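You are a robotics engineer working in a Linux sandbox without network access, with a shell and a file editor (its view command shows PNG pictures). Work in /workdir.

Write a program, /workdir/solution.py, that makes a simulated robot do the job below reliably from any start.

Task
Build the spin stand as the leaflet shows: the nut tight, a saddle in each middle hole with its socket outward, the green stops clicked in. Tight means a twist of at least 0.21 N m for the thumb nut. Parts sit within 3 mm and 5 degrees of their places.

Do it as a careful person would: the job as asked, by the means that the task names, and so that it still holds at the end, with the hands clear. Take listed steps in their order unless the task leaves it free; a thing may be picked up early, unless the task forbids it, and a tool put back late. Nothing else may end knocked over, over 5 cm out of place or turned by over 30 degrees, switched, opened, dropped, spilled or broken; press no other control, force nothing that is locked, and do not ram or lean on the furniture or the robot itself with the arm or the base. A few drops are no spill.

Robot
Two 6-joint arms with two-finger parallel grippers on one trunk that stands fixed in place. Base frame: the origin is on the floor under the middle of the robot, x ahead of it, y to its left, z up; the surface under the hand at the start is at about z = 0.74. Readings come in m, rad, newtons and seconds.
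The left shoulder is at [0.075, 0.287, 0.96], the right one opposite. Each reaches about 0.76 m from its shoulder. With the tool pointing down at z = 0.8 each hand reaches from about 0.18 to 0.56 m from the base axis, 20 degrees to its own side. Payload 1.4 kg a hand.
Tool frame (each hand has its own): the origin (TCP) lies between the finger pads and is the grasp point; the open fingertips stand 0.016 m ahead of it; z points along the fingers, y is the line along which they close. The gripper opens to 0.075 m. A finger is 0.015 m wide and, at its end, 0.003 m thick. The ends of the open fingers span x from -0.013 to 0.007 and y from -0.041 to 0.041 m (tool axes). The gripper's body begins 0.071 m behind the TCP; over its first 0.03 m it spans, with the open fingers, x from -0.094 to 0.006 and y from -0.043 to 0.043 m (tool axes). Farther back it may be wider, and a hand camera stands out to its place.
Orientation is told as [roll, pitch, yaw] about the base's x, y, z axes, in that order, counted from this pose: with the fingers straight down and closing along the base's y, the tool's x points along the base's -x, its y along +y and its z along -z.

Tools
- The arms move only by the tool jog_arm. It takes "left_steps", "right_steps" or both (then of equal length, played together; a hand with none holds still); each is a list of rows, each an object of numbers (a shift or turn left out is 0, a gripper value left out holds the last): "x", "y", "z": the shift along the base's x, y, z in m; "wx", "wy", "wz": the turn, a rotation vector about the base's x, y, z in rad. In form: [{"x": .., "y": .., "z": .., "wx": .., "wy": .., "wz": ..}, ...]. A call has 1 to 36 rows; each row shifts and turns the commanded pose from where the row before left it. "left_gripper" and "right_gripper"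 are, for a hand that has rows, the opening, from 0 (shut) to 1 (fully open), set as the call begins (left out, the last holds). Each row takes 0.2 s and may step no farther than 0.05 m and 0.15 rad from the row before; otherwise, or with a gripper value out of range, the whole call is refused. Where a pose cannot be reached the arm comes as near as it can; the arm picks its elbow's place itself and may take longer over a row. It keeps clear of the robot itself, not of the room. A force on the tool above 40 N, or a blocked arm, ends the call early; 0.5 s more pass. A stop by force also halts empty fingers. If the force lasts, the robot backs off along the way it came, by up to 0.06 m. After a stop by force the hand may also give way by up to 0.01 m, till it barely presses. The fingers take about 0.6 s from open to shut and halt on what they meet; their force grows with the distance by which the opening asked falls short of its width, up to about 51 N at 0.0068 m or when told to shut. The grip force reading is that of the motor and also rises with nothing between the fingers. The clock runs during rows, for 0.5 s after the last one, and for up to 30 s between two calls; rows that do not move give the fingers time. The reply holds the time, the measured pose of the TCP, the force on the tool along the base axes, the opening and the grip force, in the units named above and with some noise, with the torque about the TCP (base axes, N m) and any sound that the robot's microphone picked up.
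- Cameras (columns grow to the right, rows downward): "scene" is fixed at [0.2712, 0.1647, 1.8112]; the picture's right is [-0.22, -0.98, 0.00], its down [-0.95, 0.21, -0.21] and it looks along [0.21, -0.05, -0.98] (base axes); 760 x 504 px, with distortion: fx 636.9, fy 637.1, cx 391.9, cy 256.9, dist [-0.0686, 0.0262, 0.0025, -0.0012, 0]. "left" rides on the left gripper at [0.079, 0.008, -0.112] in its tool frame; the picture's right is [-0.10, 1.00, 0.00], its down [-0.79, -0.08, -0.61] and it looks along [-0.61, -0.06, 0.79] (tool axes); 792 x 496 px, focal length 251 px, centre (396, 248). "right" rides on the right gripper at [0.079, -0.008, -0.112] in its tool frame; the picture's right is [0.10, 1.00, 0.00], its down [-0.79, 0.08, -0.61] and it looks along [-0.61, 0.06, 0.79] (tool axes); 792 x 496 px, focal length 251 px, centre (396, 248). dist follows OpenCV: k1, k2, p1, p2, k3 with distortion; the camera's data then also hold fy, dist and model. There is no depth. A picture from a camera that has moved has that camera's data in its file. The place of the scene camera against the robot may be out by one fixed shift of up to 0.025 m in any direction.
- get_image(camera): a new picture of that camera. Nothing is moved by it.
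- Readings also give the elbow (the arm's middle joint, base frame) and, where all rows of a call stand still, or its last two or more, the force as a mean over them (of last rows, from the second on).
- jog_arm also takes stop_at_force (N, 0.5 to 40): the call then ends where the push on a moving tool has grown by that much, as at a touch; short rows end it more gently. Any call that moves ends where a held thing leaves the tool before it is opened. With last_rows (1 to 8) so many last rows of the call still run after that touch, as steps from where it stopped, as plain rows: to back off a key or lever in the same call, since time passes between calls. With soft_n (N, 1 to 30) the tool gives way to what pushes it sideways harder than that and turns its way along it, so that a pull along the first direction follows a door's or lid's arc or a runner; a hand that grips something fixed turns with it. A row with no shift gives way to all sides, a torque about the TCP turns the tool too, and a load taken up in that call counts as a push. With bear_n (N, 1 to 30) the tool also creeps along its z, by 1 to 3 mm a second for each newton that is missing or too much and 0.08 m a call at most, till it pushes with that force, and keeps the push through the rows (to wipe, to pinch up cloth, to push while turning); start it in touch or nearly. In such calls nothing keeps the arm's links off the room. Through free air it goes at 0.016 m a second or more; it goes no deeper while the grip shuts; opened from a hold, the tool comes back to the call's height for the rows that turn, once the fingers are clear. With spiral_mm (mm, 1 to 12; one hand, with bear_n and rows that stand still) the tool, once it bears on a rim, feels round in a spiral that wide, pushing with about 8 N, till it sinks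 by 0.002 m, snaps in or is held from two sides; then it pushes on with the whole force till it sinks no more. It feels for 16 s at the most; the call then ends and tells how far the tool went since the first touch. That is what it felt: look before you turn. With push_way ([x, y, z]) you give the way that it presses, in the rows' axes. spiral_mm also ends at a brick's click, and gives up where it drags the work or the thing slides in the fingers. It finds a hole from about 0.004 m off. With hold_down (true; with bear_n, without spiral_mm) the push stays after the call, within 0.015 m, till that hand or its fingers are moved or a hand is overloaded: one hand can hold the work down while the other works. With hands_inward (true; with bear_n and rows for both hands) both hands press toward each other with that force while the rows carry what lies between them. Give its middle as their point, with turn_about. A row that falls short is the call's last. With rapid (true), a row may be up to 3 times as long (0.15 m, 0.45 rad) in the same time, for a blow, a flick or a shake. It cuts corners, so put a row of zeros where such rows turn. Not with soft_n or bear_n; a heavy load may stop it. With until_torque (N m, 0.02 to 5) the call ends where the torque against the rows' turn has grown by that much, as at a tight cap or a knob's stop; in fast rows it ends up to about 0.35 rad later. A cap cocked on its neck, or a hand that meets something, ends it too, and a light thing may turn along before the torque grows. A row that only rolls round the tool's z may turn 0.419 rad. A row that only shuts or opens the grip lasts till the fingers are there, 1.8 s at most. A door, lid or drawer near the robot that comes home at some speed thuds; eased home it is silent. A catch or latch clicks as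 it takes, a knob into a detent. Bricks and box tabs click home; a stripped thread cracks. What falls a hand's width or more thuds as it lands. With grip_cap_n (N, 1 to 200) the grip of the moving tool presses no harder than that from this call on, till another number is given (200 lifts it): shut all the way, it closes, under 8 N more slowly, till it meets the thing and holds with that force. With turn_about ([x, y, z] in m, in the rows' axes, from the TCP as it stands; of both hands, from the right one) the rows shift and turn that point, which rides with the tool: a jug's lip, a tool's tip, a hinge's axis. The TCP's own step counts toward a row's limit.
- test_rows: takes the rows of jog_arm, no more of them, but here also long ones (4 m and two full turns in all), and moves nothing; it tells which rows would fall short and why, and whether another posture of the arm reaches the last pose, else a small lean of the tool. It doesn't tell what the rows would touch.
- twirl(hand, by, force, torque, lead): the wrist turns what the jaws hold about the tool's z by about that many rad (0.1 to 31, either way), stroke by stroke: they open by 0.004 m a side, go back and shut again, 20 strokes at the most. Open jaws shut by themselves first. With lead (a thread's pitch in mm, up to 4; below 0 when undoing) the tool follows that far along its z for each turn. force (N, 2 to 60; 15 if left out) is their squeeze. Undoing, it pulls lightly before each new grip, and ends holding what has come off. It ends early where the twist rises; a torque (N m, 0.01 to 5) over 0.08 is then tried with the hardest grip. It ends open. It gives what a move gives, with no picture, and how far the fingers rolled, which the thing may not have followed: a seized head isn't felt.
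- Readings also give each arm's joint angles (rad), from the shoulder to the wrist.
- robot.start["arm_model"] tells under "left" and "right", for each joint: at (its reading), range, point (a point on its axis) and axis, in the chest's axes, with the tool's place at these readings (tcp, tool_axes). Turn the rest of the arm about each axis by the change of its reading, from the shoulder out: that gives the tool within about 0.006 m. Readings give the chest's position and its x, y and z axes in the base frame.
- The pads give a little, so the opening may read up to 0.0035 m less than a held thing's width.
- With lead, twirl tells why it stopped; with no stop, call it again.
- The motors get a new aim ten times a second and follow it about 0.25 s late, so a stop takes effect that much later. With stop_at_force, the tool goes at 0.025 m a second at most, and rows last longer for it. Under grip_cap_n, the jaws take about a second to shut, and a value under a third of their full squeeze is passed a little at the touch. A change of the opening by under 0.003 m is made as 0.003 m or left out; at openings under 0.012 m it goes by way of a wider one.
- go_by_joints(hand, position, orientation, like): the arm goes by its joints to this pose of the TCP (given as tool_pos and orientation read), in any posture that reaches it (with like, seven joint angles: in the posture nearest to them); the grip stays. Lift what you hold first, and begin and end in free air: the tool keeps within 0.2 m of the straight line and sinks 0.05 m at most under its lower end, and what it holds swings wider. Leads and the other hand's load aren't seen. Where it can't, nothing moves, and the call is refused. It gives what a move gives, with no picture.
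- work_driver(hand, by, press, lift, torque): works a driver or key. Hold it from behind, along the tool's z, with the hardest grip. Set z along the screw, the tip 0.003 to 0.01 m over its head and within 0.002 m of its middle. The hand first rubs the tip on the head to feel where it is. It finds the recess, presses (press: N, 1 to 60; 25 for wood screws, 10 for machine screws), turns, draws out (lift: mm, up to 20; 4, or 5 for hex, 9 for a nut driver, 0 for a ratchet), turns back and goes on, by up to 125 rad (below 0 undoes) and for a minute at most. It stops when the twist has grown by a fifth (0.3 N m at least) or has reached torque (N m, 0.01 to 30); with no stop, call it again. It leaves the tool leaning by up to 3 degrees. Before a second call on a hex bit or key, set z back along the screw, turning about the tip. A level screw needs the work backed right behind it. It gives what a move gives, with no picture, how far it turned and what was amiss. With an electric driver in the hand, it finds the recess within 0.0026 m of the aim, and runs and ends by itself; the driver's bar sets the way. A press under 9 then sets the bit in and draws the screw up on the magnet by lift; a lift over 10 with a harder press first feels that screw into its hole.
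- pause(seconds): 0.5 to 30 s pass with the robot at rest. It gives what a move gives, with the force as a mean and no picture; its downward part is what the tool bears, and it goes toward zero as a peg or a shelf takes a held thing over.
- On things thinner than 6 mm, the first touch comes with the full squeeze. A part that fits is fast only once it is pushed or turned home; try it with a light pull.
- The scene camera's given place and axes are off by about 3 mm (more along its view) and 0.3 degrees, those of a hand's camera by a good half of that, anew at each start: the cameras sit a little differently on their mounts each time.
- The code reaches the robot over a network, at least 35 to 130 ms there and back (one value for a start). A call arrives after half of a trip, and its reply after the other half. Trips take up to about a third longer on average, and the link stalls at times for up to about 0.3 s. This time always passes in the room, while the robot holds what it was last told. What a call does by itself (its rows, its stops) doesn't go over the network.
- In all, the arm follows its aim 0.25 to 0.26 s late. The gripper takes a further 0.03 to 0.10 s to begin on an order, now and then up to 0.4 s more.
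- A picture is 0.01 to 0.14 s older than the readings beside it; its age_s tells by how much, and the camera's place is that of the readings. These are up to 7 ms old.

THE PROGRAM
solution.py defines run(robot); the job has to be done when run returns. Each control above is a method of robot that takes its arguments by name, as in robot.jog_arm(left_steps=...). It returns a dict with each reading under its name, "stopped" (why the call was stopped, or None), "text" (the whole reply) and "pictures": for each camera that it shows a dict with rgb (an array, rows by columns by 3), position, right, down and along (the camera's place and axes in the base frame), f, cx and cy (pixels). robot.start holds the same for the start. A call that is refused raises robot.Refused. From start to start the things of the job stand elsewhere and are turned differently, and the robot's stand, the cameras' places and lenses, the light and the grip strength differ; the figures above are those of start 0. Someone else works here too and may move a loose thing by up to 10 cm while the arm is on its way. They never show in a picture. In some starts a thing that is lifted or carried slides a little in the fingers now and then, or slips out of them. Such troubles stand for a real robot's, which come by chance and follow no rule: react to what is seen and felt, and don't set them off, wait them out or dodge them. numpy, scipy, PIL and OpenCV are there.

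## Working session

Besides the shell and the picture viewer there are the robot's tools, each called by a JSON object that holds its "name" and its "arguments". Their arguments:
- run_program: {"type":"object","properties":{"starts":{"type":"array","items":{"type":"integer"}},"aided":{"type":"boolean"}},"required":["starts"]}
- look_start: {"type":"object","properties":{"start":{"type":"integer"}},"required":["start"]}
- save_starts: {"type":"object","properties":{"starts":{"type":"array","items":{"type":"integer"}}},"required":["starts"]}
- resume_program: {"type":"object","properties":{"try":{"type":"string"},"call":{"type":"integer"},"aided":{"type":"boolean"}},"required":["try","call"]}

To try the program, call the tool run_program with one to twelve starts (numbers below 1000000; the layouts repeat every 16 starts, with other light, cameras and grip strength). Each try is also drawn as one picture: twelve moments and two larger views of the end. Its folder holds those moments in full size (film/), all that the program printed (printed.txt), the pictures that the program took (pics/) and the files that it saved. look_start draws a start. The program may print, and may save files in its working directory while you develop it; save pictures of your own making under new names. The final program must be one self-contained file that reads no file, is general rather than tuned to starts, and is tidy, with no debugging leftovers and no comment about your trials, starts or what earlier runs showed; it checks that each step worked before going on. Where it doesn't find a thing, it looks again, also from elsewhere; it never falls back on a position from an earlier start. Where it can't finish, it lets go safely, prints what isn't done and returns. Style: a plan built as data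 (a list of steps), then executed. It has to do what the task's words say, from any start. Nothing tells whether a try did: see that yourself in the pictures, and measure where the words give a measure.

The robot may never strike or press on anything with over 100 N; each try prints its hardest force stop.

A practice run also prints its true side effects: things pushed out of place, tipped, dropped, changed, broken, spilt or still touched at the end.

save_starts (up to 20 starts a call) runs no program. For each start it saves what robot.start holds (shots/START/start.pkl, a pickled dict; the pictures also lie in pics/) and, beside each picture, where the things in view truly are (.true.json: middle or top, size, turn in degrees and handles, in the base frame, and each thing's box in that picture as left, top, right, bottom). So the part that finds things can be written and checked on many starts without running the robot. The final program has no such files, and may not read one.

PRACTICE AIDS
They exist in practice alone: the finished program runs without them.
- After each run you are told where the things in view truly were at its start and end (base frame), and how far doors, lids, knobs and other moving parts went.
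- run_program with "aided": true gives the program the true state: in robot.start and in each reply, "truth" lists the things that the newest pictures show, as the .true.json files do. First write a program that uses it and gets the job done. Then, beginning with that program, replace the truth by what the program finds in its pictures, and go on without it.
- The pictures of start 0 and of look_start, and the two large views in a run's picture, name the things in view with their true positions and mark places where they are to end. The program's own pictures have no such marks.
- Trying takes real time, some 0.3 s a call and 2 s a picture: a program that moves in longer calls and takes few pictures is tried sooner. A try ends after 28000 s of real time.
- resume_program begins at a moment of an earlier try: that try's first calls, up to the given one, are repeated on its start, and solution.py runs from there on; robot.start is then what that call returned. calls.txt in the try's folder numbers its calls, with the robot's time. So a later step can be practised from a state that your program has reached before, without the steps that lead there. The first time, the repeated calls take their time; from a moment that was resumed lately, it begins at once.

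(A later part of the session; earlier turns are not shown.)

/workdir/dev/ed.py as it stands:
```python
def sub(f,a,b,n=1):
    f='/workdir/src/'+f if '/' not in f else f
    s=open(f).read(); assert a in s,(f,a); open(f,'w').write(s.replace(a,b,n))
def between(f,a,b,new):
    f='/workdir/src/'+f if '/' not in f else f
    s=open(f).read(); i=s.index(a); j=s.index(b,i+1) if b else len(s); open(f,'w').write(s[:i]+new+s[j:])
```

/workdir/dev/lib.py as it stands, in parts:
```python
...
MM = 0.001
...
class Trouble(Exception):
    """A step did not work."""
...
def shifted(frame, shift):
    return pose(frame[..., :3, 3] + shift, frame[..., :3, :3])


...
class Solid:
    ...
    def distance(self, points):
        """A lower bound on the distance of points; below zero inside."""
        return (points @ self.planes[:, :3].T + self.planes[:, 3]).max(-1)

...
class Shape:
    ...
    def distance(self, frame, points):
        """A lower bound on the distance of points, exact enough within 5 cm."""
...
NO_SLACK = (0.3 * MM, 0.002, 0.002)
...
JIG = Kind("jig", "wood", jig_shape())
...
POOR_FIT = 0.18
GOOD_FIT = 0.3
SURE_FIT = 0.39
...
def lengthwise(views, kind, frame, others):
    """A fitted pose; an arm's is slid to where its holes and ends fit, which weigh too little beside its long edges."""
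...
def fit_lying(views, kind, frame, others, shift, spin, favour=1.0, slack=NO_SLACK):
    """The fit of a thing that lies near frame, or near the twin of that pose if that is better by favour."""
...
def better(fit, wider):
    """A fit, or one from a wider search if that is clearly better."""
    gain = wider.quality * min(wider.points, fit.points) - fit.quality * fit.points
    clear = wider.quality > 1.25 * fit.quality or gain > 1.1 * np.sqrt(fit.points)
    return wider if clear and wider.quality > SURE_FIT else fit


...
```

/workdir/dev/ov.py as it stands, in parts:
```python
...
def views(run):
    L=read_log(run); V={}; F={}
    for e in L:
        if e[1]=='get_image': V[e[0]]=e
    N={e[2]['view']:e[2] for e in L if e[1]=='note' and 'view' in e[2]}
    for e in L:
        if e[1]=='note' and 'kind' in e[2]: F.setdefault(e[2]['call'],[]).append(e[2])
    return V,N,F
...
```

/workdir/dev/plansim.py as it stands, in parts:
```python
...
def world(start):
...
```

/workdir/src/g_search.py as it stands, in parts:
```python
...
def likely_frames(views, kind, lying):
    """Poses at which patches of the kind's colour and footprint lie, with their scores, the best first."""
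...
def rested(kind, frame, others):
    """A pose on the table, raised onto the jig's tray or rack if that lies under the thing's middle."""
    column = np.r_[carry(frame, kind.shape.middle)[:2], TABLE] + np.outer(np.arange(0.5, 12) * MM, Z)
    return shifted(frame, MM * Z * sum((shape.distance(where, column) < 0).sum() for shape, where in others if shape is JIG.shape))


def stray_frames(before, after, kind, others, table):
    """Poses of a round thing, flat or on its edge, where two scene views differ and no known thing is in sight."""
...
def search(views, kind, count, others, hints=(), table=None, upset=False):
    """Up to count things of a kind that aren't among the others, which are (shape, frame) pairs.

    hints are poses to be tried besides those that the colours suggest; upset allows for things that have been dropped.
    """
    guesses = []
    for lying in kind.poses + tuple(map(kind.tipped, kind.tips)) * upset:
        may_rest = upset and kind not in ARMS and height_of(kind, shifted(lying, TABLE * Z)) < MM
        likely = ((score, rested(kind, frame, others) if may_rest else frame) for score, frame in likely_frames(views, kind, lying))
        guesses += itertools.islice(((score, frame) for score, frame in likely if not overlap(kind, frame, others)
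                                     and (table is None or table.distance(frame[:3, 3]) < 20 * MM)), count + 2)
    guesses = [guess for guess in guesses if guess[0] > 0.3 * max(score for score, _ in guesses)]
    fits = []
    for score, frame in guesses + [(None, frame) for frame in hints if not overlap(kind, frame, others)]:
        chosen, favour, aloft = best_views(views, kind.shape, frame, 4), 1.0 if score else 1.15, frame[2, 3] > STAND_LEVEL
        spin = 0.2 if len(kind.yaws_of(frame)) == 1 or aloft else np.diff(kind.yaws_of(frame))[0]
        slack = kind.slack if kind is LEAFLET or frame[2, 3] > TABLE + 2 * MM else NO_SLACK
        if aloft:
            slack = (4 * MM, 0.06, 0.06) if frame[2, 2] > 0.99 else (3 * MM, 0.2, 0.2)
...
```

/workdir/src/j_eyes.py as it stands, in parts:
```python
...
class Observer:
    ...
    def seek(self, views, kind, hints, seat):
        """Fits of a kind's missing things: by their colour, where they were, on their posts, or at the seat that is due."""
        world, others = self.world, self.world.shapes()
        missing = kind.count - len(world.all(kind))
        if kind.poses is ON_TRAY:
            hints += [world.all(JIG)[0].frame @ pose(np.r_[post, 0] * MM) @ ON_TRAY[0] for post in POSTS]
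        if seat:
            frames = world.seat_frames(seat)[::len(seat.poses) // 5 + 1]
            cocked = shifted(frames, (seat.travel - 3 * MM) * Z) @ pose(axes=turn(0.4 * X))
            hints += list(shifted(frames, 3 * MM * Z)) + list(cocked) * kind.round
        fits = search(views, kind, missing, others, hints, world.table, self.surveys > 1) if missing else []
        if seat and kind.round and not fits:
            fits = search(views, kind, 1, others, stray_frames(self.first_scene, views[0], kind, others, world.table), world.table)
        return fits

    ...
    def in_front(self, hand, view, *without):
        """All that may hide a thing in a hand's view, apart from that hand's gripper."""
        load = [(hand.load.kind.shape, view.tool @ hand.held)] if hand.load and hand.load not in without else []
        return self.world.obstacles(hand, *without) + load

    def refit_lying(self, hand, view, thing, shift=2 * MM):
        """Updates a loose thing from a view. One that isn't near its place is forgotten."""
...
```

```bash
cd /workdir; grep -n "NO_SLACK\|slack" src/[a-f]*.py | head -20; cat src/d_mapping.py | sed -n 60,181p; cat dev/plansim.py; cat dev/replay.py
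```

```text
src/f_parts.py:61:NO_SLACK = (0.3 * MM, 0.002, 0.002)
src/f_parts.py:70:    twin: a pose of nearly the same outline; slack: its freedom in height, roll and pitch as it lies;
src/f_parts.py:80:    slack: tuple = NO_SLACK
src/f_parts.py:144:ON_RESTS = dict(poses=(raised(10), raised(0)), yaws=steps_of(3, 180), slack=(4 * MM, 0.002, 0.04), tips=(90 * X,))
src/f_parts.py:157:    yaws=tuple(np.arange(-30, 31, 4) * DEG), slack=(1 * MM, 0.002, 0.01))
src/f_seats.py:6:    A thing that is seen up to slack above them counts as in place, or has only to be clicked in.
src/f_seats.py:13:    slack: float = 5.5 * MM
src/f_seats.py:20:def sits(step, slack):
src/f_seats.py:22:    return length(step[:2]) < 3.5 * MM and abs(step[2]) < slack and length(step[3:]) < 0.13
src/f_seats.py:37:NUT_SEAT = Seat(NUT, (HUB,), any_yaw(0, 71.5), 5.5 * MM, slack=SNUG)
src/f_seats.py:40:                   SADDLE_LEG * MM, slack=4.5 * MM)
    def __init__(self, scene):
        self.spots = scene.on_level(self.prepare(scene))
        self.blur = 1.5 * MM

    @staticmethod
    def prepare(view):
        pixels, noise = find_speckles(view)
        view.marks, view.noise = view.slopes(pixels), noise / view.focal[0]
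        return pixels

    def match(self, view, camera):
        """For each speckle of the view the nearest one of the map, with errors and derivatives."""
        slopes, by_point, depth = projection(camera, self.spots)
        slopes[depth < 0.03] = 1e3
        nearest = cKDTree(slopes).query(view.marks)[1]
        by_camera = -by_step(by_point[nearest], self.spots[nearest] - camera[:3, 3])
        return nearest, view.marks - slopes[nearest], by_camera, by_point[nearest], depth[nearest]

    def settle(self, view, expected, doubt, step, widths):
        """Draws a camera pose onto the map. Gives a score, the pose, its firmness and the hits."""
        prior = np.linalg.inv(doubt)
        for width in widths:
            _, error, slope, _, depth = self.match(view, nudged(expected, step))
            noise = width * np.hypot(view.noise, self.blur / np.maximum(depth, 0.03))
            miss = length(error) / noise
            weight = 1 / (noise * (1 + (miss / 2.5) ** 2)) ** 2
            firmness = np.einsum("n,nia,nib->ab", weight, slope, slope)
            pull = np.einsum("n,nia,ni->a", weight, slope, error) - prior @ step
            step = step + np.linalg.solve(firmness + prior, pull)
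        score = np.exp(-0.25 * miss ** 2).sum() - 0.1 * step @ prior @ step
        return score, nudged(expected, step), firmness, int((miss < 2.5).sum())

    def search(self, view, expected, doubt):
        """Tries many camera poses round the expected one and settles the likeliest."""
        steps = np.random.default_rng(0).multivariate_normal(np.zeros(6), doubt, 3000)
        ground, depth = meet_level(nudged(expected, steps), view.marks[:70])
        away = cKDTree(self.spots).query(ground, distance_upper_bound=0.03)[0]
        scores = np.exp(-0.5 * (away / (0.02 * depth)) ** 2).sum(-1)
        return max((self.settle(view, expected, doubt, step, (3, 2.5, 2, 1.5, 1, 1, 1))
                    for step in steps[np.argsort(-scores)[:20]]), key=lambda result: result[0])

    def place(self, view, errors):
        """Finds a hand picture's true pose and lets the arm's errors learn from it."""
        view.joints = errors.joints_of(view)
        view.pose, doubt = errors.expect(view.joints)
        self.prepare(view)
        view.hits, view.doubt = 0, doubt
        if len(view.marks) < 4:
            return
        wanted = max(5, 0.4 * len(view.marks))
        result = self.settle(view, view.pose, doubt, np.zeros(6), (6, 4, 2.5, 1.5, 1, 1))
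        if result[3] < wanted or np.trace(doubt[3:, 3:]) > 0.02 ** 2:
            result = max(result, self.search(view, view.pose, 1.5 * doubt), key=lambda found: found[0])
        if result[3] >= max(5, 0.15 * len(view.marks)):
            _, view.pose, firmness, view.hits = result
            view.doubt = np.linalg.inv(np.linalg.inv(doubt) + firmness)
            errors.learn(view.joints, view.pose, firmness)

    def adjust(self, views, errors):
        """One step of a joint least-squares fit of the views, the arms' errors and the map."""
        first = {side: 6 * len(views) + 11 * index for index, side in enumerate(errors)}
        size = 6 * len(views) + 11 * len(errors)
        normal = np.diag(np.r_[np.zeros(size), np.full(2 * len(self.spots), 1e3)])
        pull, seen = np.zeros(len(normal)), np.zeros(len(self.spots))

        def add(columns, slope, error):
            np.add.at(normal, (columns[:, :, None], columns[:, None]), np.swapaxes(slope, 1, 2) @ slope)
            np.add.at(pull, columns, np.einsum("nia,ni->na", slope, error))

        for index, view in enumerate(views):
            own = 6 * index + np.arange(6)
            spot, error, by_camera, by_point, depth = self.match(view, view.pose)
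            miss = length(error) / np.hypot(view.noise, self.blur / np.maximum(depth, 0.03))
            weight = (miss < 3) / view.noise / np.sqrt(1 + (miss / 1.5) ** 2)
            view.known = miss < 3
            np.add.at(seen, spot[view.known], 1)
            add(np.c_[np.tile(own, (len(spot), 1)), size + 2 * spot, size + 2 * spot + 1],
                np.concatenate([by_camera, by_point[..., :2]], -1) * weight[:, None, None], error * weight[:, None])
            if view.side:
                camera, slope = errors[view.side].camera(view.joints)
                scale = 1 / np.repeat([0.8 * MM, 0.003], 3)
                add(np.r_[own, first[view.side] + np.arange(11)][None], (np.c_[np.eye(6), -slope] * scale[:, None])[None],
                    (step_between(view.pose, camera) * scale)[None])
            else:
                scale = 1 / np.repeat([15 * MM, 0.006], 3)
                add(own[None], np.diag(scale)[None], (step_between(view.pose, view.told) * scale)[None])
        for side, arm in errors.items():
            add(first[side] + np.arange(11)[None], np.diag(1 / arm.FIRST)[None], (-arm.values / arm.FIRST)[None])
        change = np.linalg.solve(normal, pull)
        for index, view in enumerate(views):
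            view.pose = nudged(view.pose, change[6 * index:6 * index + 6])
        for side, arm in errors.items():
            arm.values = arm.values + change[first[side]:first[side] + 11]
        self.spots[:, :2] += change[size:].reshape(-1, 2)
        return seen

    def add_spots(self, views):
        """Adds the speckles that the hand pictures show and the map lacks."""
        found = [meet_level(view.pose, view.marks[~view.known]) for view in views if view.side]
        points = np.vstack([points[depth < 0.45] for points, depth in found])
        tree, used, new = cKDTree(points), np.zeros(len(points), bool), []
        for point in points:
            group = [index for index in tree.query_ball_point(point, 2.5 * MM) if not used[index]]
            if len(group) > 1:
                used[group] = True
                new.append(points[group].mean(0))
        self.spots = np.vstack([self.spots] + new)

    def refine(self, views, errors):
        """Makes the rough map of the scene camera a fine one, from placed hand pictures."""
        for blur in (1.5, 1.0, 0.5, 0.3):
            self.blur = blur * MM
            self.adjust(views, errors)
            seen = self.adjust(views, errors)
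            self.spots = self.spots[seen >= (1 if blur > 0.5 else 2)]
            if blur > 0.3:
                self.add_spots(views)
        self.blur = 0.25 * MM
        for arm in errors.values():
            arm.play = spread(0.4 * MM, 0.0015)


from tools import *
class FakeHand(Hand):
    def __init__(s,side,eye):
        s.side=side; s.outward=1 if side=='left' else -1; s.errors=ArmErrors(side,eye); s.load=s.held=s.width=None; s.busy=False; s.setbacks=[]; s.opening=0.075
        s.aim=s.joints=s.errors.joints(pose((0.2,0.5*s.outward,0.98),tool_axes(0.6*s.outward)))
KN={'yellow saddle':SADDLE,'green stop peg':PEG,**{k.name:k for k in PARTS}}
def world(start):
    st=pickle.load(open(f'/workdir/shots/{start%16}/start.pkl','rb'))
    H=[FakeHand(h,inverse(read_tool(st,h))@View(st['pictures'][h]).told) for h in ('left','right')]
    W=World(H); T=truth(start)
    disc=[t for t in T if t['name']=='clamp disc'][0]['centre']
    b=np.array([disc[0]-0.095, disc[1]+0.195,TABLE])
    W.things=[Thing(BASE,pose(b)),Thing(JIG,pose(b)),Thing(LEAFLET,pose(b+(0.25,0,0)))]
    W.table=box(None,(200,850),(-520,600),(0,2000))
    for t in T:
        k=KN[t['name']]; F=flat_pose((0,0,0),t['yaw']*DEG)
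        if k is PEG: F=F@k.poses[0]
        if k in (SILVER_ARM,BLACK_ARM): F=F@pose(axes=turn(Y*0))
        F[:3,3]+=np.array(t['centre'])-carry(F,k.shape.middle); W.things.append(Thing(k,F))
    return W
def describe(T):
    z=T[:3,2]; head=T[:3,0]; y=T[:3,1]; yaw=np.arctan2(-y[0],y[1]); h=np.array([np.cos(yaw),np.sin(yaw),0])
    return f'y{yaw/DEG:.0f} l{np.arctan2(z@h,-z[2])/DEG:.0f} r{np.arcsin(y[2])/DEG:.0f}'
SEATS=[LOWER_RING_SEAT,CAGE_SEAT,UPPER_RING_SEAT,HUB_SEAT,SILVER_SEAT,BLACK_SEAT,DISC_SEAT,NUT_SEAT]+[SADDLE_SEAT]*4+[PEG_SEAT]*4
if __name__=='__main__':
  for start in map(int,sys.argv[1:]):
    W=world(start); out=[]; T0=time.process_time()
    for seat in (SADDLE_SEAT,PEG_SEAT):
        while (m:=W.early_move(seat)):
            h,t=m.hand,m.thing; spots,costs=m.spots; h.load,h.held,h.width=t,m.held,m.width
            i,gap=W.choose_frame(h,spots,ON_TABLE,costs); h.load=None; old=t.middle; t.frame=spots[i]; t.detours+=3
            out.append(f'E:{t.kind.name[:3]}{m.cost:.1f}')
    for seat in SEATS:
        for attempt in range(8):
            try: m=W.next_move(seat)
            except Trouble: m=None; break
            h,t=m.hand,m.thing
            if h is None:
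                try: t.frame=plan_drag(W,t)[2][-1]; out.append('DRAG')
                except Exception: m=None; break
            elif m.turn:
                out.append(f'T{m.turn/DEG:.0f}'+('' if next(W.rotor_grips(W.hands,m.turn),None) else '!!')); W.turn_rotor(m.turn)
            elif m.spots:
                spots,costs=m.spots; h.load,h.held,h.width=t,m.held,m.width
                i,gap=W.choose_frame(h,spots,ON_TABLE,costs); h.load=None; old=t.middle; t.frame=spots[i]; t.detours+=3
                out.append(f'A:{t.kind.name[:3]}{m.cost:.1f}')
            else: break
        frames=np.array([c.frame@p for c,p in W.free_seats(seat)])
        if m is None or m.turn or m.spots:
            t=W.all(seat.kind,False)[0]; out.append(f'{seat.kind.name}: NONE {t.place.round(3)}'); t.frame=frames[0]; t.mounted=True; continue
        h.load,h.held,h.width=t,m.held,m.width
        i,gap=W.choose_frame(h,frames,seat); h.load=None; t.frame=frames[i]; t.mounted=True
        T=frames[i]@inverse(m.held)
        out.append(f'{seat.kind.name[:3]}{m.cost:.1f}'+(f'[{describe(m.tool)}>{describe(T)} rm{h.room(m.tool):.2f},{h.room(T):.2f}]' if m.cost>5 or seat is PEG_SEAT else '')+(f'g{gap*1e3:.0f}' if gap else ''))
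        if seat is NUT_SEAT:
            a,b,c=W.plan_screwing(); out.append(f'screw{len(c)*4}')
    print(start,W.axis[:2].round(2),f'{time.process_time()-T0:.0f}s',' '.join(out),flush=True)
"""replay.py RUN [last_call] : plays the pictures of a run of the final file through the traced lib -> runs/RUNr/"""
import sys,os,glob,json,pickle; sys.path.insert(0,'/workdir/dev')
from harness import *
import cv2
from scipy.spatial.transform import Rotation
run=sys.argv[1]; last=int(sys.argv[2]) if len(sys.argv)>2 else 10**6
src=f'/workdir/runs/{run}'; out=src+'r'; os.makedirs(out,exist_ok=True); os.chdir(out)
if not os.path.exists('pics'): os.symlink(src+'/pics','pics')
calls=[l.split()[3] for l in open(src+'/calls.txt')]
files=sorted([f for f in glob.glob(src+'/pics/*.png') if not os.path.basename(f).startswith('000')],key=lambda p:int(os.path.basename(p).split('_')[0]))
assert len(files)==calls.count('get_image'),(len(files),calls.count('get_image'))
it=iter(files); pic=[next(it) if c=='get_image' else None for c in calls]
def cam(f): return f.rsplit('_',1)[1][:-4]
def data(f,rgb=True):
    d=json.load(open(f[:-4]+'.json')); d['rgb']=cv2.imread(f)[...,::-1].copy() if rgb else np.zeros((2,2,3),np.uint8); return d
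class Play:
    Refused=RuntimeError
    def __init__(s):
        s.start=pickle.load(open(f'/workdir/shots/{run.split("start")[1]}/start.pkl','rb')); s.i=0
        s.tool={k:read_tool(s.start,k) for k in('left','right')}; s.open={k:0.075 for k in s.tool}; s.width=0
        s.eye={k:inverse(s.tool[k])@View(s.start['pictures'][k]).told for k in s.tool}
    def reply(s,stopped=None):
        r={'stopped':stopped,'text':''}
        for k,T in s.tool.items():
            r.update({k+'_tool_pos':T[:3,3],k+'_orientation':Rotation.from_matrix(T[:3,:3]@TOOL_DOWN.T).as_euler('xyz'),k+'_opening':s.open[k],k+'_force':[0,0,0],k+'_torque':[0,0,0]})
        return r
    def jog_arm(s,**kw):
        k='left' if 'left_steps' in kw else 'right'
        if s.i<len(calls) and calls[s.i]!='get_image': s.i+=1
        else: say('   (extra jog)')
        G['rec'].n=s.i
        for row in kw[k+'_steps']: s.tool[k]=nudged(s.tool[k],[row[q] for q in ROW_KEYS])
        if k+'_gripper' in kw: s.open[k]=max(kw[k+'_gripper']*0.075,s.width-0.001 if kw[k+'_gripper']==0 else 0)
        if s.i<len(calls) and pic[s.i] and cam(pic[s.i])==k: s.tool[k]=View(data(pic[s.i],False)).told@inverse(s.eye[k])
        return s.reply('felt' if 'spiral_mm' in kw and pic[s.i] else None)
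    def pause(s,**kw):
        if calls[s.i]=='pause': s.i+=1
        return s.reply()
    def get_image(s,camera):
        if s.i>=min(last,len(calls)): raise Enough
        while calls[s.i]!='get_image': s.i+=1; say('   (skipped',calls[s.i-1],')')
        f=pic[s.i]; s.i+=1; G['rec'].n=s.i
        if cam(f)!=camera:
            say('DIVERGED',f,camera); print('DIVERGED at',s.i,f,camera)
            s.i=next(i for i in range(s.i-1,len(calls)) if pic[i] and cam(pic[i])=='scene')
            for h in B.hands: h.load,h.parked,h.busy=None,True,False
            if camera!='scene': raise Trouble('diverged')
            return s.get_image(camera)
        d=data(f)
        if camera in s.tool: s.tool[camera]=View(d).told@inverse(s.eye[camera])
        return {'pictures':{camera:d},'stopped':None,'text':''}
def align(self,hand,find_goal,point,samples):
    joints=hand.aim
    for count in range(1,samples+5):
        view=self.look(hand)
        goal=hand.tool@inverse(view.tool)@find_goal(view)
        change=step_between(hand.errors.tool(joints)@pose(point),goal@pose(point))
        if count>2 and length(change[:3])<2.5*MM: goal=hand.errors.tool((joints+hand.errors.joints(goal))/2)
        joints,miss=hand.errors.joints(goal),step_between(hand.aimed@pose(point),goal@pose(point))
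        nxt=pic[R.i+1]
        again=nxt and cam(nxt)==hand.side and abs((hand.errors.tool(hand.errors.joints_of(View(data(nxt,False))))-goal)[2,3])<4.5*MM
        if count>samples and not again and count<samples+4 or (count==samples+4 and length(miss[:2])<1.2*MM/samples and length(miss[3:])<0.02 and not again): break
        hand.sink_to(shifted(goal,(count==1)*3*MM*Z)); hand.learn_aim(max(1/count,0.3))
    if length(miss[:2])>3*MM or length(miss[3:])>0.08:
        hand.setbacks.append(goal); raise Surprise(f"the {hand.side} hand doesn't get to its goal")
    return goal
Observer.align=align
R=Play()
if len(sys.argv)>3: os.makedirs(out+'2',exist_ok=True); os.chdir(out+'2'); os.path.exists('pics') or os.symlink(src+'/pics','pics')
B=begin(R)
r0=Builder.reach
def reach(s,move): R.width=0; r0(s,move); R.width=move.width or 0
Builder.reach=reach
def at(n): return next(i for i,f in enumerate(pic) if f and int(os.path.basename(f).split('_')[0])==n)
if len(sys.argv)>3: exec(open(sys.argv[3]).read())
else: drive(B,troubles=99)
```

```bash
cd /workdir/dev; cat > /tmp/e1.py <<'EOF'
import sys; sys.path.insert(0,'/workdir/dev')
from ed import *
between('j_eyes.py','    def refit_lying(','    def hiding_load','''    def refit_lying(self, hand, view, thing, shift=2 * MM):
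        """Where a loose thing is in a view. Its pose is updated; one that isn't near its place is forgotten.

        A view that doesn't match the map may be off in height, and isn't trusted to tell that a thing is gone.
        """
        others, slack = self.in_front(hand, view, thing), NO_SLACK if view.hits else (2.5 * MM, *NO_SLACK[1:])
        fit = fit_lying([view], thing.kind, thing.frame, others, shift, 0.06, 1.08, slack)
        if fit.quality < SURE_FIT:
            slack = np.maximum(slack, thing.kind.slack)
            fit = better(fit, fit_lying([view], thing.kind, thing.frame, others, 3 * shift, 0.15, 1.08, slack))
        if fit.quality > GOOD_FIT:
            frame = lengthwise([view], thing.kind, fit.frame, others)
            thing.frame = frame if view.hits else shifted(frame, (thing.frame - frame)[2, 3] * Z)
            return frame
        if view.hits and fit.points >= (12 if hand.opening > 5 * MM else 30) and fit.quality < POOR_FIT:
            self.world.things.remove(thing)
            raise Trouble(f"the {thing.kind.name} is not where it was")
        return thing.frame

''')
EOF
python3 /tmp/e1.py; cd ..; python3 build.py; awk 'length>130{print FILENAME": "FNR": "length}' src/*.py; cd dev; (time python3 plansim.py 0 1 2 3 4 5 6 7 > /tmp/ps_a.txt 2>&1 &) ; time python3 plansim.py 8 9 10 11 12 13 14 15 > /tmp/ps_b.txt 2>&1; sleep 5; cat /tmp/ps_a.txt /tmp/ps_b.txt
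```

```text
src/g_search.py: 143: 131
src/g_search.py: 174: 132
src/j_eyes.py: 139: 131
0 [0.46 0.06] 26s bea1.3g4 bal1.3g4 bea1.3g2 red0.1 A:sil2.0 sil0.1g7 A:bla4.3 bla0.4g8 cla1.6g5 thu1.0 screw136 sad0.1 T-30 sad0.1 T-60 sad0.1 T120 sad0.2 gre1.2[y-26 l44 r0>y-80 l-46 r-0 rm0.43,0.35] T30 gre1.6[y-98 l44 r10>y80 l-46 r0 rm0.21,0.47] A:gre2.8 gre1.2[y-60 l48 r0>y70 l-42 r-0 rm0.35,0.48] A:gre2.3 T60 gre1.2[y-100 l44 r0>y90 l-46 r-0 rm0.35,0.42]
1 [0.46 0.16] 14s E:gre2.3 bea0.2g3 bal1.2g4 bea0.8g2 red0.1 A:sil1.7 sil0.1g7 A:bla3.8 bla0.1g8 cla2.7g5 thu3.9 screw156 sad0.1 sad0.4 sad1.4 T120 sad0.7 gre1.2[y-40 l44 r0>y90 l-46 r-0 rm0.36,0.48] gre1.7[y114 l44 r0>y-60 l-46 r-0 rm0.36,0.22] T-30 gre1.7[y28 l48 r0>y-70 l-42 r0 rm0.17,0.29] A:gre4.7 gre2.3[y-120 l44 r0>y-130 l-46 r-0 rm0.37,0.21]
2 [0.46 0.16] 17s E:gre3.1 E:gre3.3 bea0.2g3 bal1.3g4 bea0.8g2 red0.1 A:sil1.3 sil0.1g7 A:bla3.6 bla0.1g7 cla4.1g5 thu0.1 screw116 sad0.1 sad0.8 sad0.9 sad1.9g1 gre1.2[y2 l44 r0>y-120 l-46 r0 rm0.36,0.38] gre1.2[y-60 l44 r0>y110 l-46 r-0 rm0.26,0.37] gre1.3[y-2 l44 r0>y100 l-46 r-0 rm0.31,0.32] T-30 gre1.4[y100 l44 r0>y-70 l-46 r0 rm0.31,0.25]
3 [0.46 0.06] 61s bea1.3g4 bal1.3g4 bea1.3g2 red0.3 A:sil2.0 sil0.5g8 bla2.3g8 cla1.6g4 T-30 thu1.5 screw156 sad0.1 sad0.7 sad0.9 T180 sad1.7g1 gre1.2[y-84 l44 r0>y90 l-46 r0 rm0.45,0.37] T30 gre1.4[y-16 l52 r0>y60 l-38 r0 rm0.25,0.56] T-60 gre1.5[y-110 l48 r10>y70 l-42 r0 rm0.26,0.37] A:gre2.7 gre2.8[y-40 l48 r0>y80 l-42 r-0 rm0.41,0.17]
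4 [0.46 0.11] 28s E:gre2.3 bea0.5g4 bal2.0g5 bea1.5g2 red0.1 A:sil1.5 sil0.2g8 A:bla3.4 bla0.6g8 cla2.7g5 thu0.1 screw160 sad0.1 sad0.3 sad2.2 T60 sad0.5 gre1.2[y86 l44 r0>y-70 l-46 r-0 rm0.43,0.37] gre1.2[y-40 l44 r0>y100 l-46 r-0 rm0.36,0.49] T30 gre1.2[y-9 l44 r0>y-60 l-46 r-0 rm0.39,0.40] A:gre2.5 T30 gre1.2[y-80 l44 r0>y100 l-46 r0 rm0.32,0.38]
5 [0.51 0.11] 37s bea1.5g4 bal3.4g5 bea2.9g2 red0.4 A:sil3.5 sil0.8g8 DRAG A:bla3.9 bla0.8g8 cla4.1g5 thu0.4 screw96 sad0.5 sad2.6g2 T120 sad1.8g2 T-30 A:sad3.5 T90 sad0.1 gre1.2[y-29 l44 r0>y-60 l-46 r-0 rm0.53,0.28] T-30 gre2.5[y-53 l48 r10>y100 l-42 r0 rm0.43,0.40] A:gre2.3 gre1.2[y60 l44 r0>y-80 l-46 r0 rm0.50,0.27] A:gre3.1 T90 gre1.2[y-100 l44 r0>y100 l-46 r-0 rm0.38,0.41]
8 [0.46 0.01] 17s bea0.5g4 bal0.7g4 bea0.5g2 red0.4 A:sil2.4 sil0.6g8 A:bla3.6 bla1.6g8 cla0.6g5 thu0.6 screw156 sad0.5 sad1.6g1 T-60 sad0.4 T-90 sad2.3g2 gre1.3[y7 l44 r0>y-90 l-46 r0 rm0.23,0.33] gre1.3[y84 l44 r0>y-60 l-46 r-0 rm0.23,0.52] A:gre7.5 T-60 gre1.3[y60 l44 r0>y-90 l-46 r0 rm0.53,0.26] A:gre2.3 T30 gre1.2[y-100 l44 r0>y90 l-46 r-0 rm0.38,0.37]
9 [0.51 0.11] 25s E:gre2.5 bea1.5g4 bal3.6g5 bea2.9g2 red0.4 A:sil4.1 sil0.7g8 A:bla5.6 bla1.2g8 cla4.0g5 thu0.4 screw116 sad0.1 sad0.2 sad3.4g2 T-120 sad3.1g2 gre1.4[y-100 l44 r10>y-130 l-46 r-0 rm0.26,0.42] gre2.8[y54 l52 r0>y150 l-38 r-0 rm0.18,0.18] T-120 gre1.2[y85 l44 r0>y150 l-46 r0 rm0.50,0.32] A:gre4.0 T-90 gre1.2[y-60 l44 r0>y-150 l-46 r-0 rm0.32,0.31]
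10 [0.46 0.06] 55s E:gre2.3 bea1.3g4 bal1.3g4 bea1.3g2 red0.1 A:sil2.0 sil0.5g8 A:bla2.5 bla0.6g8 cla2.0g5 thu0.3 screw160 sad0.1 sad1.8g1 sad1.9 T-60 sad0.4 gre1.2[y60 l44 r0>y-70 l-46 r0 rm0.50,0.50] A:gre2.3 T-30 gre1.2[y60 l44 r0>y-80 l-46 r0 rm0.36,0.32] A:gre2.3 gre1.2[y-100 l44 r0>y100 l-46 r-0 rm0.36,0.30] A:gre2.4 gre2.1[y-80 l44 r0>y90 l-46 r0 rm0.33,0.20]
11 [ 0.46 -0.04] 32s E:gre2.3 bea0.2g3 bal0.3g4 bea0.2g1 red0.7 A:sil2.5 sil0.1g7 A:bla2.7 bla0.7g8 cla0.2g4 thu1.2 screw132 sad1.6g1 T-30 sad0.3 T-90 sad0.3 T-90 sad0.9 gre1.2[y103 l44 r0>y-60 l-46 r-0 rm0.36,0.53] gre1.2[y60 l44 r0>y-90 l-46 r0 rm0.26,0.43] A:gre7.4 gre1.2[y-100 l44 r0>y80 l-46 r-0 rm0.32,0.42] A:gre2.3 T60 gre1.2[y-80 l44 r0>y80 l-46 r0 rm0.36,0.39]
12 [0.51 0.01] 15s bea1.5g4 bal1.7g5 bea1.6g2 red0.8 A:sil5.7 sil1.4g8 A:bla6.6 bla1.6g8 cla2.1g5 thu1.7 screw96 sad0.2 T-30 sad0.8 T-90 sad1.1 T-120 sad1.6g1 gre1.2[y-20 l44 r0>y-80 l-46 r0 rm0.33,0.41] gre1.2[y91 l44 r0>y150 l-46 r0 rm0.30,0.29] gre2.6[y-38 l44 r10>y90 l-46 r-0 rm0.09,0.28] A:gre2.3 T-60 gre1.2[y-100 l44 r0>y-90 l-46 r-0 rm0.31,0.33]
13 [0.46 0.16] 18s E:gre3.7 bea0.2g3 bal1.3g4 bea0.8g2 red0.1 DRAG A:sil9.0 sil0.1g7 A:bla3.6 bla0.5g8 cla3.1g5 thu0.1 screw160 sad0.1 sad0.1 sad0.6 T90 sad2.9g1 gre1.2[y-46 l44 r0>y-70 l-46 r0 rm0.40,0.33] gre1.2[y-60 l44 r0>y110 l-46 r-0 rm0.50,0.41] T30 gre1.3[y137 l44 r0>y-60 l-46 r-0 rm0.25,0.27] A:gre10.7 gre1.2[y20 l44 r0>y100 l-46 r0 rm0.40,0.31]
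14 [0.46 0.06] 26s E:sad1.8 bea1.3g4 bal1.3g4 bea1.3g2 red0.2 sil0.5g8 A:bla3.9 T-30 bla1.6g8 cla1.7g5 thu0.2 screw160 sad0.1 sad0.1 sad0.8 T120 sad0.1 gre1.2[y87 l44 r0>y-80 l-46 r0 rm0.34,0.39] gre1.2[y44 l44 r0>y-60 l-46 r0 rm0.35,0.48] T60 gre2.3[y36 l48 r10>y-60 l-42 r-0 rm0.12,0.32] A:gre8.6 gre1.4[y-60 l44 r0>y90 l-46 r-0 rm0.21,0.42]
15 [0.46 0.06] 20s bea1.3g4 bal1.3g4 bea1.3g2 red0.1 A:sil1.3 sil0.5g8 A:bla4.8 T-30 bla1.6g8 cla1.6g5 thu0.2 screw160 sad0.1 sad1.1g5 sad1.8g2 T120 sad1.8g2 gre1.5[y77 l48 r-10>y-80 l-42 r-0 rm0.33,0.38] gre2.9[y48 l44 r10>y-60 l-46 r0 rm0.06,0.48] A:gre2.3 T-30 gre1.2[y-100 l44 r0>y90 l-46 r-0 rm0.35,0.42] A:gre7.4 gre3.8[y-60 l44 r0>y90 l-46 r-0 rm0.18,0.13]
real	3m31.805s
user	3m23.080s
sys	0m5.425s
```

```bash
cd /workdir/dev; cat > /tmp/e2.py <<'EOF'
import sys; sys.path.insert(0,'/workdir/dev')
from ed import *
sub('g_search.py','''    return shifted(frame, MM * Z * sum((shape.distance(where, column) < 0).sum() for shape, where in others if shape is JIG.shape))
''','''    rise = sum((shape.distance(where, column) < 0).sum() for shape, where in others if shape is JIG.shape)
    return shifted(frame, rise * MM * Z)
''')
sub('g_search.py','''        likely = ((score, rested(kind, frame, others) if may_rest else frame) for score, frame in likely_frames(views, kind, lying))
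''','''        likely = ((score, rested(kind, frame, others) if may_rest else frame)
                  for score, frame in likely_frames(views, kind, lying))
''')
sub('j_eyes.py','''            fits = search(views, kind, 1, others, stray_frames(self.first_scene, views[0], kind, others, world.table), world.table)
''','''            strays = stray_frames(self.first_scene, views[0], kind, others, world.table)
            fits = search(views, kind, 1, others, strays, world.table)
''')
EOF
python3 /tmp/e2.py; cd ..; python3 build.py; awk 'length>130{print FILENAME": "FNR": "length}' src/*.py; tail -n 3 /tmp/ps_a.txt; ps aux | grep plansim | head -3; cat dev/fake.py | head -80
```

```text
3 [0.46 0.06] 61s bea1.3g4 bal1.3g4 bea1.3g2 red0.3 A:sil2.0 sil0.5g8 bla2.3g8 cla1.6g4 T-30 thu1.5 screw156 sad0.1 sad0.7 sad0.9 T180 sad1.7g1 gre1.2[y-84 l44 r0>y90 l-46 r0 rm0.45,0.37] T30 gre1.4[y-16 l52 r0>y60 l-38 r0 rm0.25,0.56] T-60 gre1.5[y-110 l48 r10>y70 l-42 r0 rm0.26,0.37] A:gre2.7 gre2.8[y-40 l48 r0>y80 l-42 r-0 rm0.41,0.17]
4 [0.46 0.11] 28s E:gre2.3 bea0.5g4 bal2.0g5 bea1.5g2 red0.1 A:sil1.5 sil0.2g8 A:bla3.4 bla0.6g8 cla2.7g5 thu0.1 screw160 sad0.1 sad0.3 sad2.2 T60 sad0.5 gre1.2[y86 l44 r0>y-70 l-46 r-0 rm0.43,0.37] gre1.2[y-40 l44 r0>y100 l-46 r-0 rm0.36,0.49] T30 gre1.2[y-9 l44 r0>y-60 l-46 r-0 rm0.39,0.40] A:gre2.5 T30 gre1.2[y-80 l44 r0>y100 l-46 r0 rm0.32,0.38]
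5 [0.51 0.11] 37s bea1.5g4 bal3.4g5 bea2.9g2 red0.4 A:sil3.5 sil0.8g8 DRAG A:bla3.9 bla0.8g8 cla4.1g5 thu0.4 screw96 sad0.5 sad2.6g2 T120 sad1.8g2 T-30 A:sad3.5 T90 sad0.1 gre1.2[y-29 l44 r0>y-60 l-46 r-0 rm0.53,0.28] T-30 gre2.5[y-53 l48 r10>y100 l-42 r0 rm0.43,0.40] A:gre2.3 gre1.2[y60 l44 r0>y-80 l-46 r0 rm0.50,0.27] A:gre3.1 T90 gre1.2[y-100 l44 r0>y100 l-46 r-0 rm0.38,0.41]
agent    23964  0.0  0.0   4320  2668 ?        S    20:07   0:00 grep plansim
"""A kinematic stand-in for the robot, with perfect sight: catches errors in the flow."""
import sys,random; sys.path.insert(0,'/workdir/dev')
import harness, lib, plansim
from harness import *
from plansim import world
class Robot:
    Refused=ValueError
    def __init__(s,start):
        s.start=pickle.load(open(f'/workdir/shots/{start%16}/start.pkl','rb')); s.T={h:read_tool(s.start,h) for h in('left','right')}
        s.o={'left':.075,'right':.075}; s.width=0; s.strokes=0; s.rows=0; s.snap=False
    def jog_arm(s,**k):
        r={'stopped':None,'text':''}
        for h in s.T:
            for row in k.get(h+'_steps',[]):
                st=np.array([row[a] for a in ROW_KEYS]); assert length(st[:3])<=0.05 and length(st[3:])<=0.15,st
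                s.T[h]=nudged(s.T[h],st); s.rows+=1
            if h+'_gripper' in k: s.o[h]=k[h+'_gripper']*.075 or s.width
            r.update({h+'_tool_pos':s.T[h][:3,3],h+'_orientation':Rotation.from_matrix(s.T[h][:3,:3]@TOOL_DOWN).as_euler('xyz'),h+'_opening':s.o[h],h+'_force':[0,0,0],h+'_torque':[0,0,0.5*(s.strokes>3)]})
        if 'until_torque' in k:
            s.strokes+=1
            if s.strokes>3: r['stopped']='torque'
        if s.snap: r['heard']='snap'
        return r
    def get_image(s,**k): return {}
class V: pass
def run(start,noise):
    R=Robot(start); rec=Rec(R); G['rec']=rec; B=Builder(rec); W=world(start); rnd=random.Random(start)
    def look(s,hand):
        rec.get_image(); v=V(); v.tool=hand.tool; v.gripper=None; v.unmasked=lambda:v; v.hits=1; v.place=(hand.tool@hand.errors.eye)[:3,3]; return v
    Observer.look=look
    def fit(views,shape,frame,doubt,others=()):
        if noise and sys._getframe(2).f_code.co_name=='<genexpr>' and shape is SADDLE.shape and sys._getframe(4).f_code.co_name=='plug_in': return Fit(frame,0.5+(frame[2,3]-.83)*20*rnd.random(),100)
        return Fit(frame,0.8,100)
    lib.fit_shape=fit; lib.best_views=lambda v,*a:v
    def survey(s):
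        for h in s.hands: s.park(h)
        for h in s.hands: s.tour(h,LOOKOUT_SHIFTS[s.surveys%5]+0.04*Z*bool(s.world.all(HUB,True)))
        s.surveys+=1
        if not s.world.things: s.world.things,s.world.table=W.things,W.table
    Observer.survey=Builder.survey=survey
    r0=ORIG['reach']
    def reach(s,m): R.width=0; r0(s,m); R.width=m.width or 0
    Builder.reach=reach
    c0=ORIG['click']
    def click(s,*a): R.snap=not noise or rnd.random()<0.5; r=c0(s,*a); R.snap=False; return r
    Builder.click=click
    t=time.process_time(); out=io.StringIO()
    def wrap(skill):
        def f(b,*a):
            try: getattr(b,skill.__name__)(*a)
            except Exception as e:
                if not isinstance(e,Trouble): print(traceback.format_exc()[-600:])
                raise
        return f
    with contextlib.redirect_stdout(out): carry_out(B,[(n,wrap(s),*a) for n,s,*a in PLAN])
    print(start,f'calls {rec.n} rows {R.rows} cpu {time.process_time()-t:.0f}',out.getvalue().replace('\n',' | ')[:900],flush=True)
os.chdir('/workdir/tmp')
ORIG={'reach':Builder.reach,'click':Builder.click}
for a in sys.argv[1:]: run(int(a.rstrip('n')),a.endswith('n'))
```

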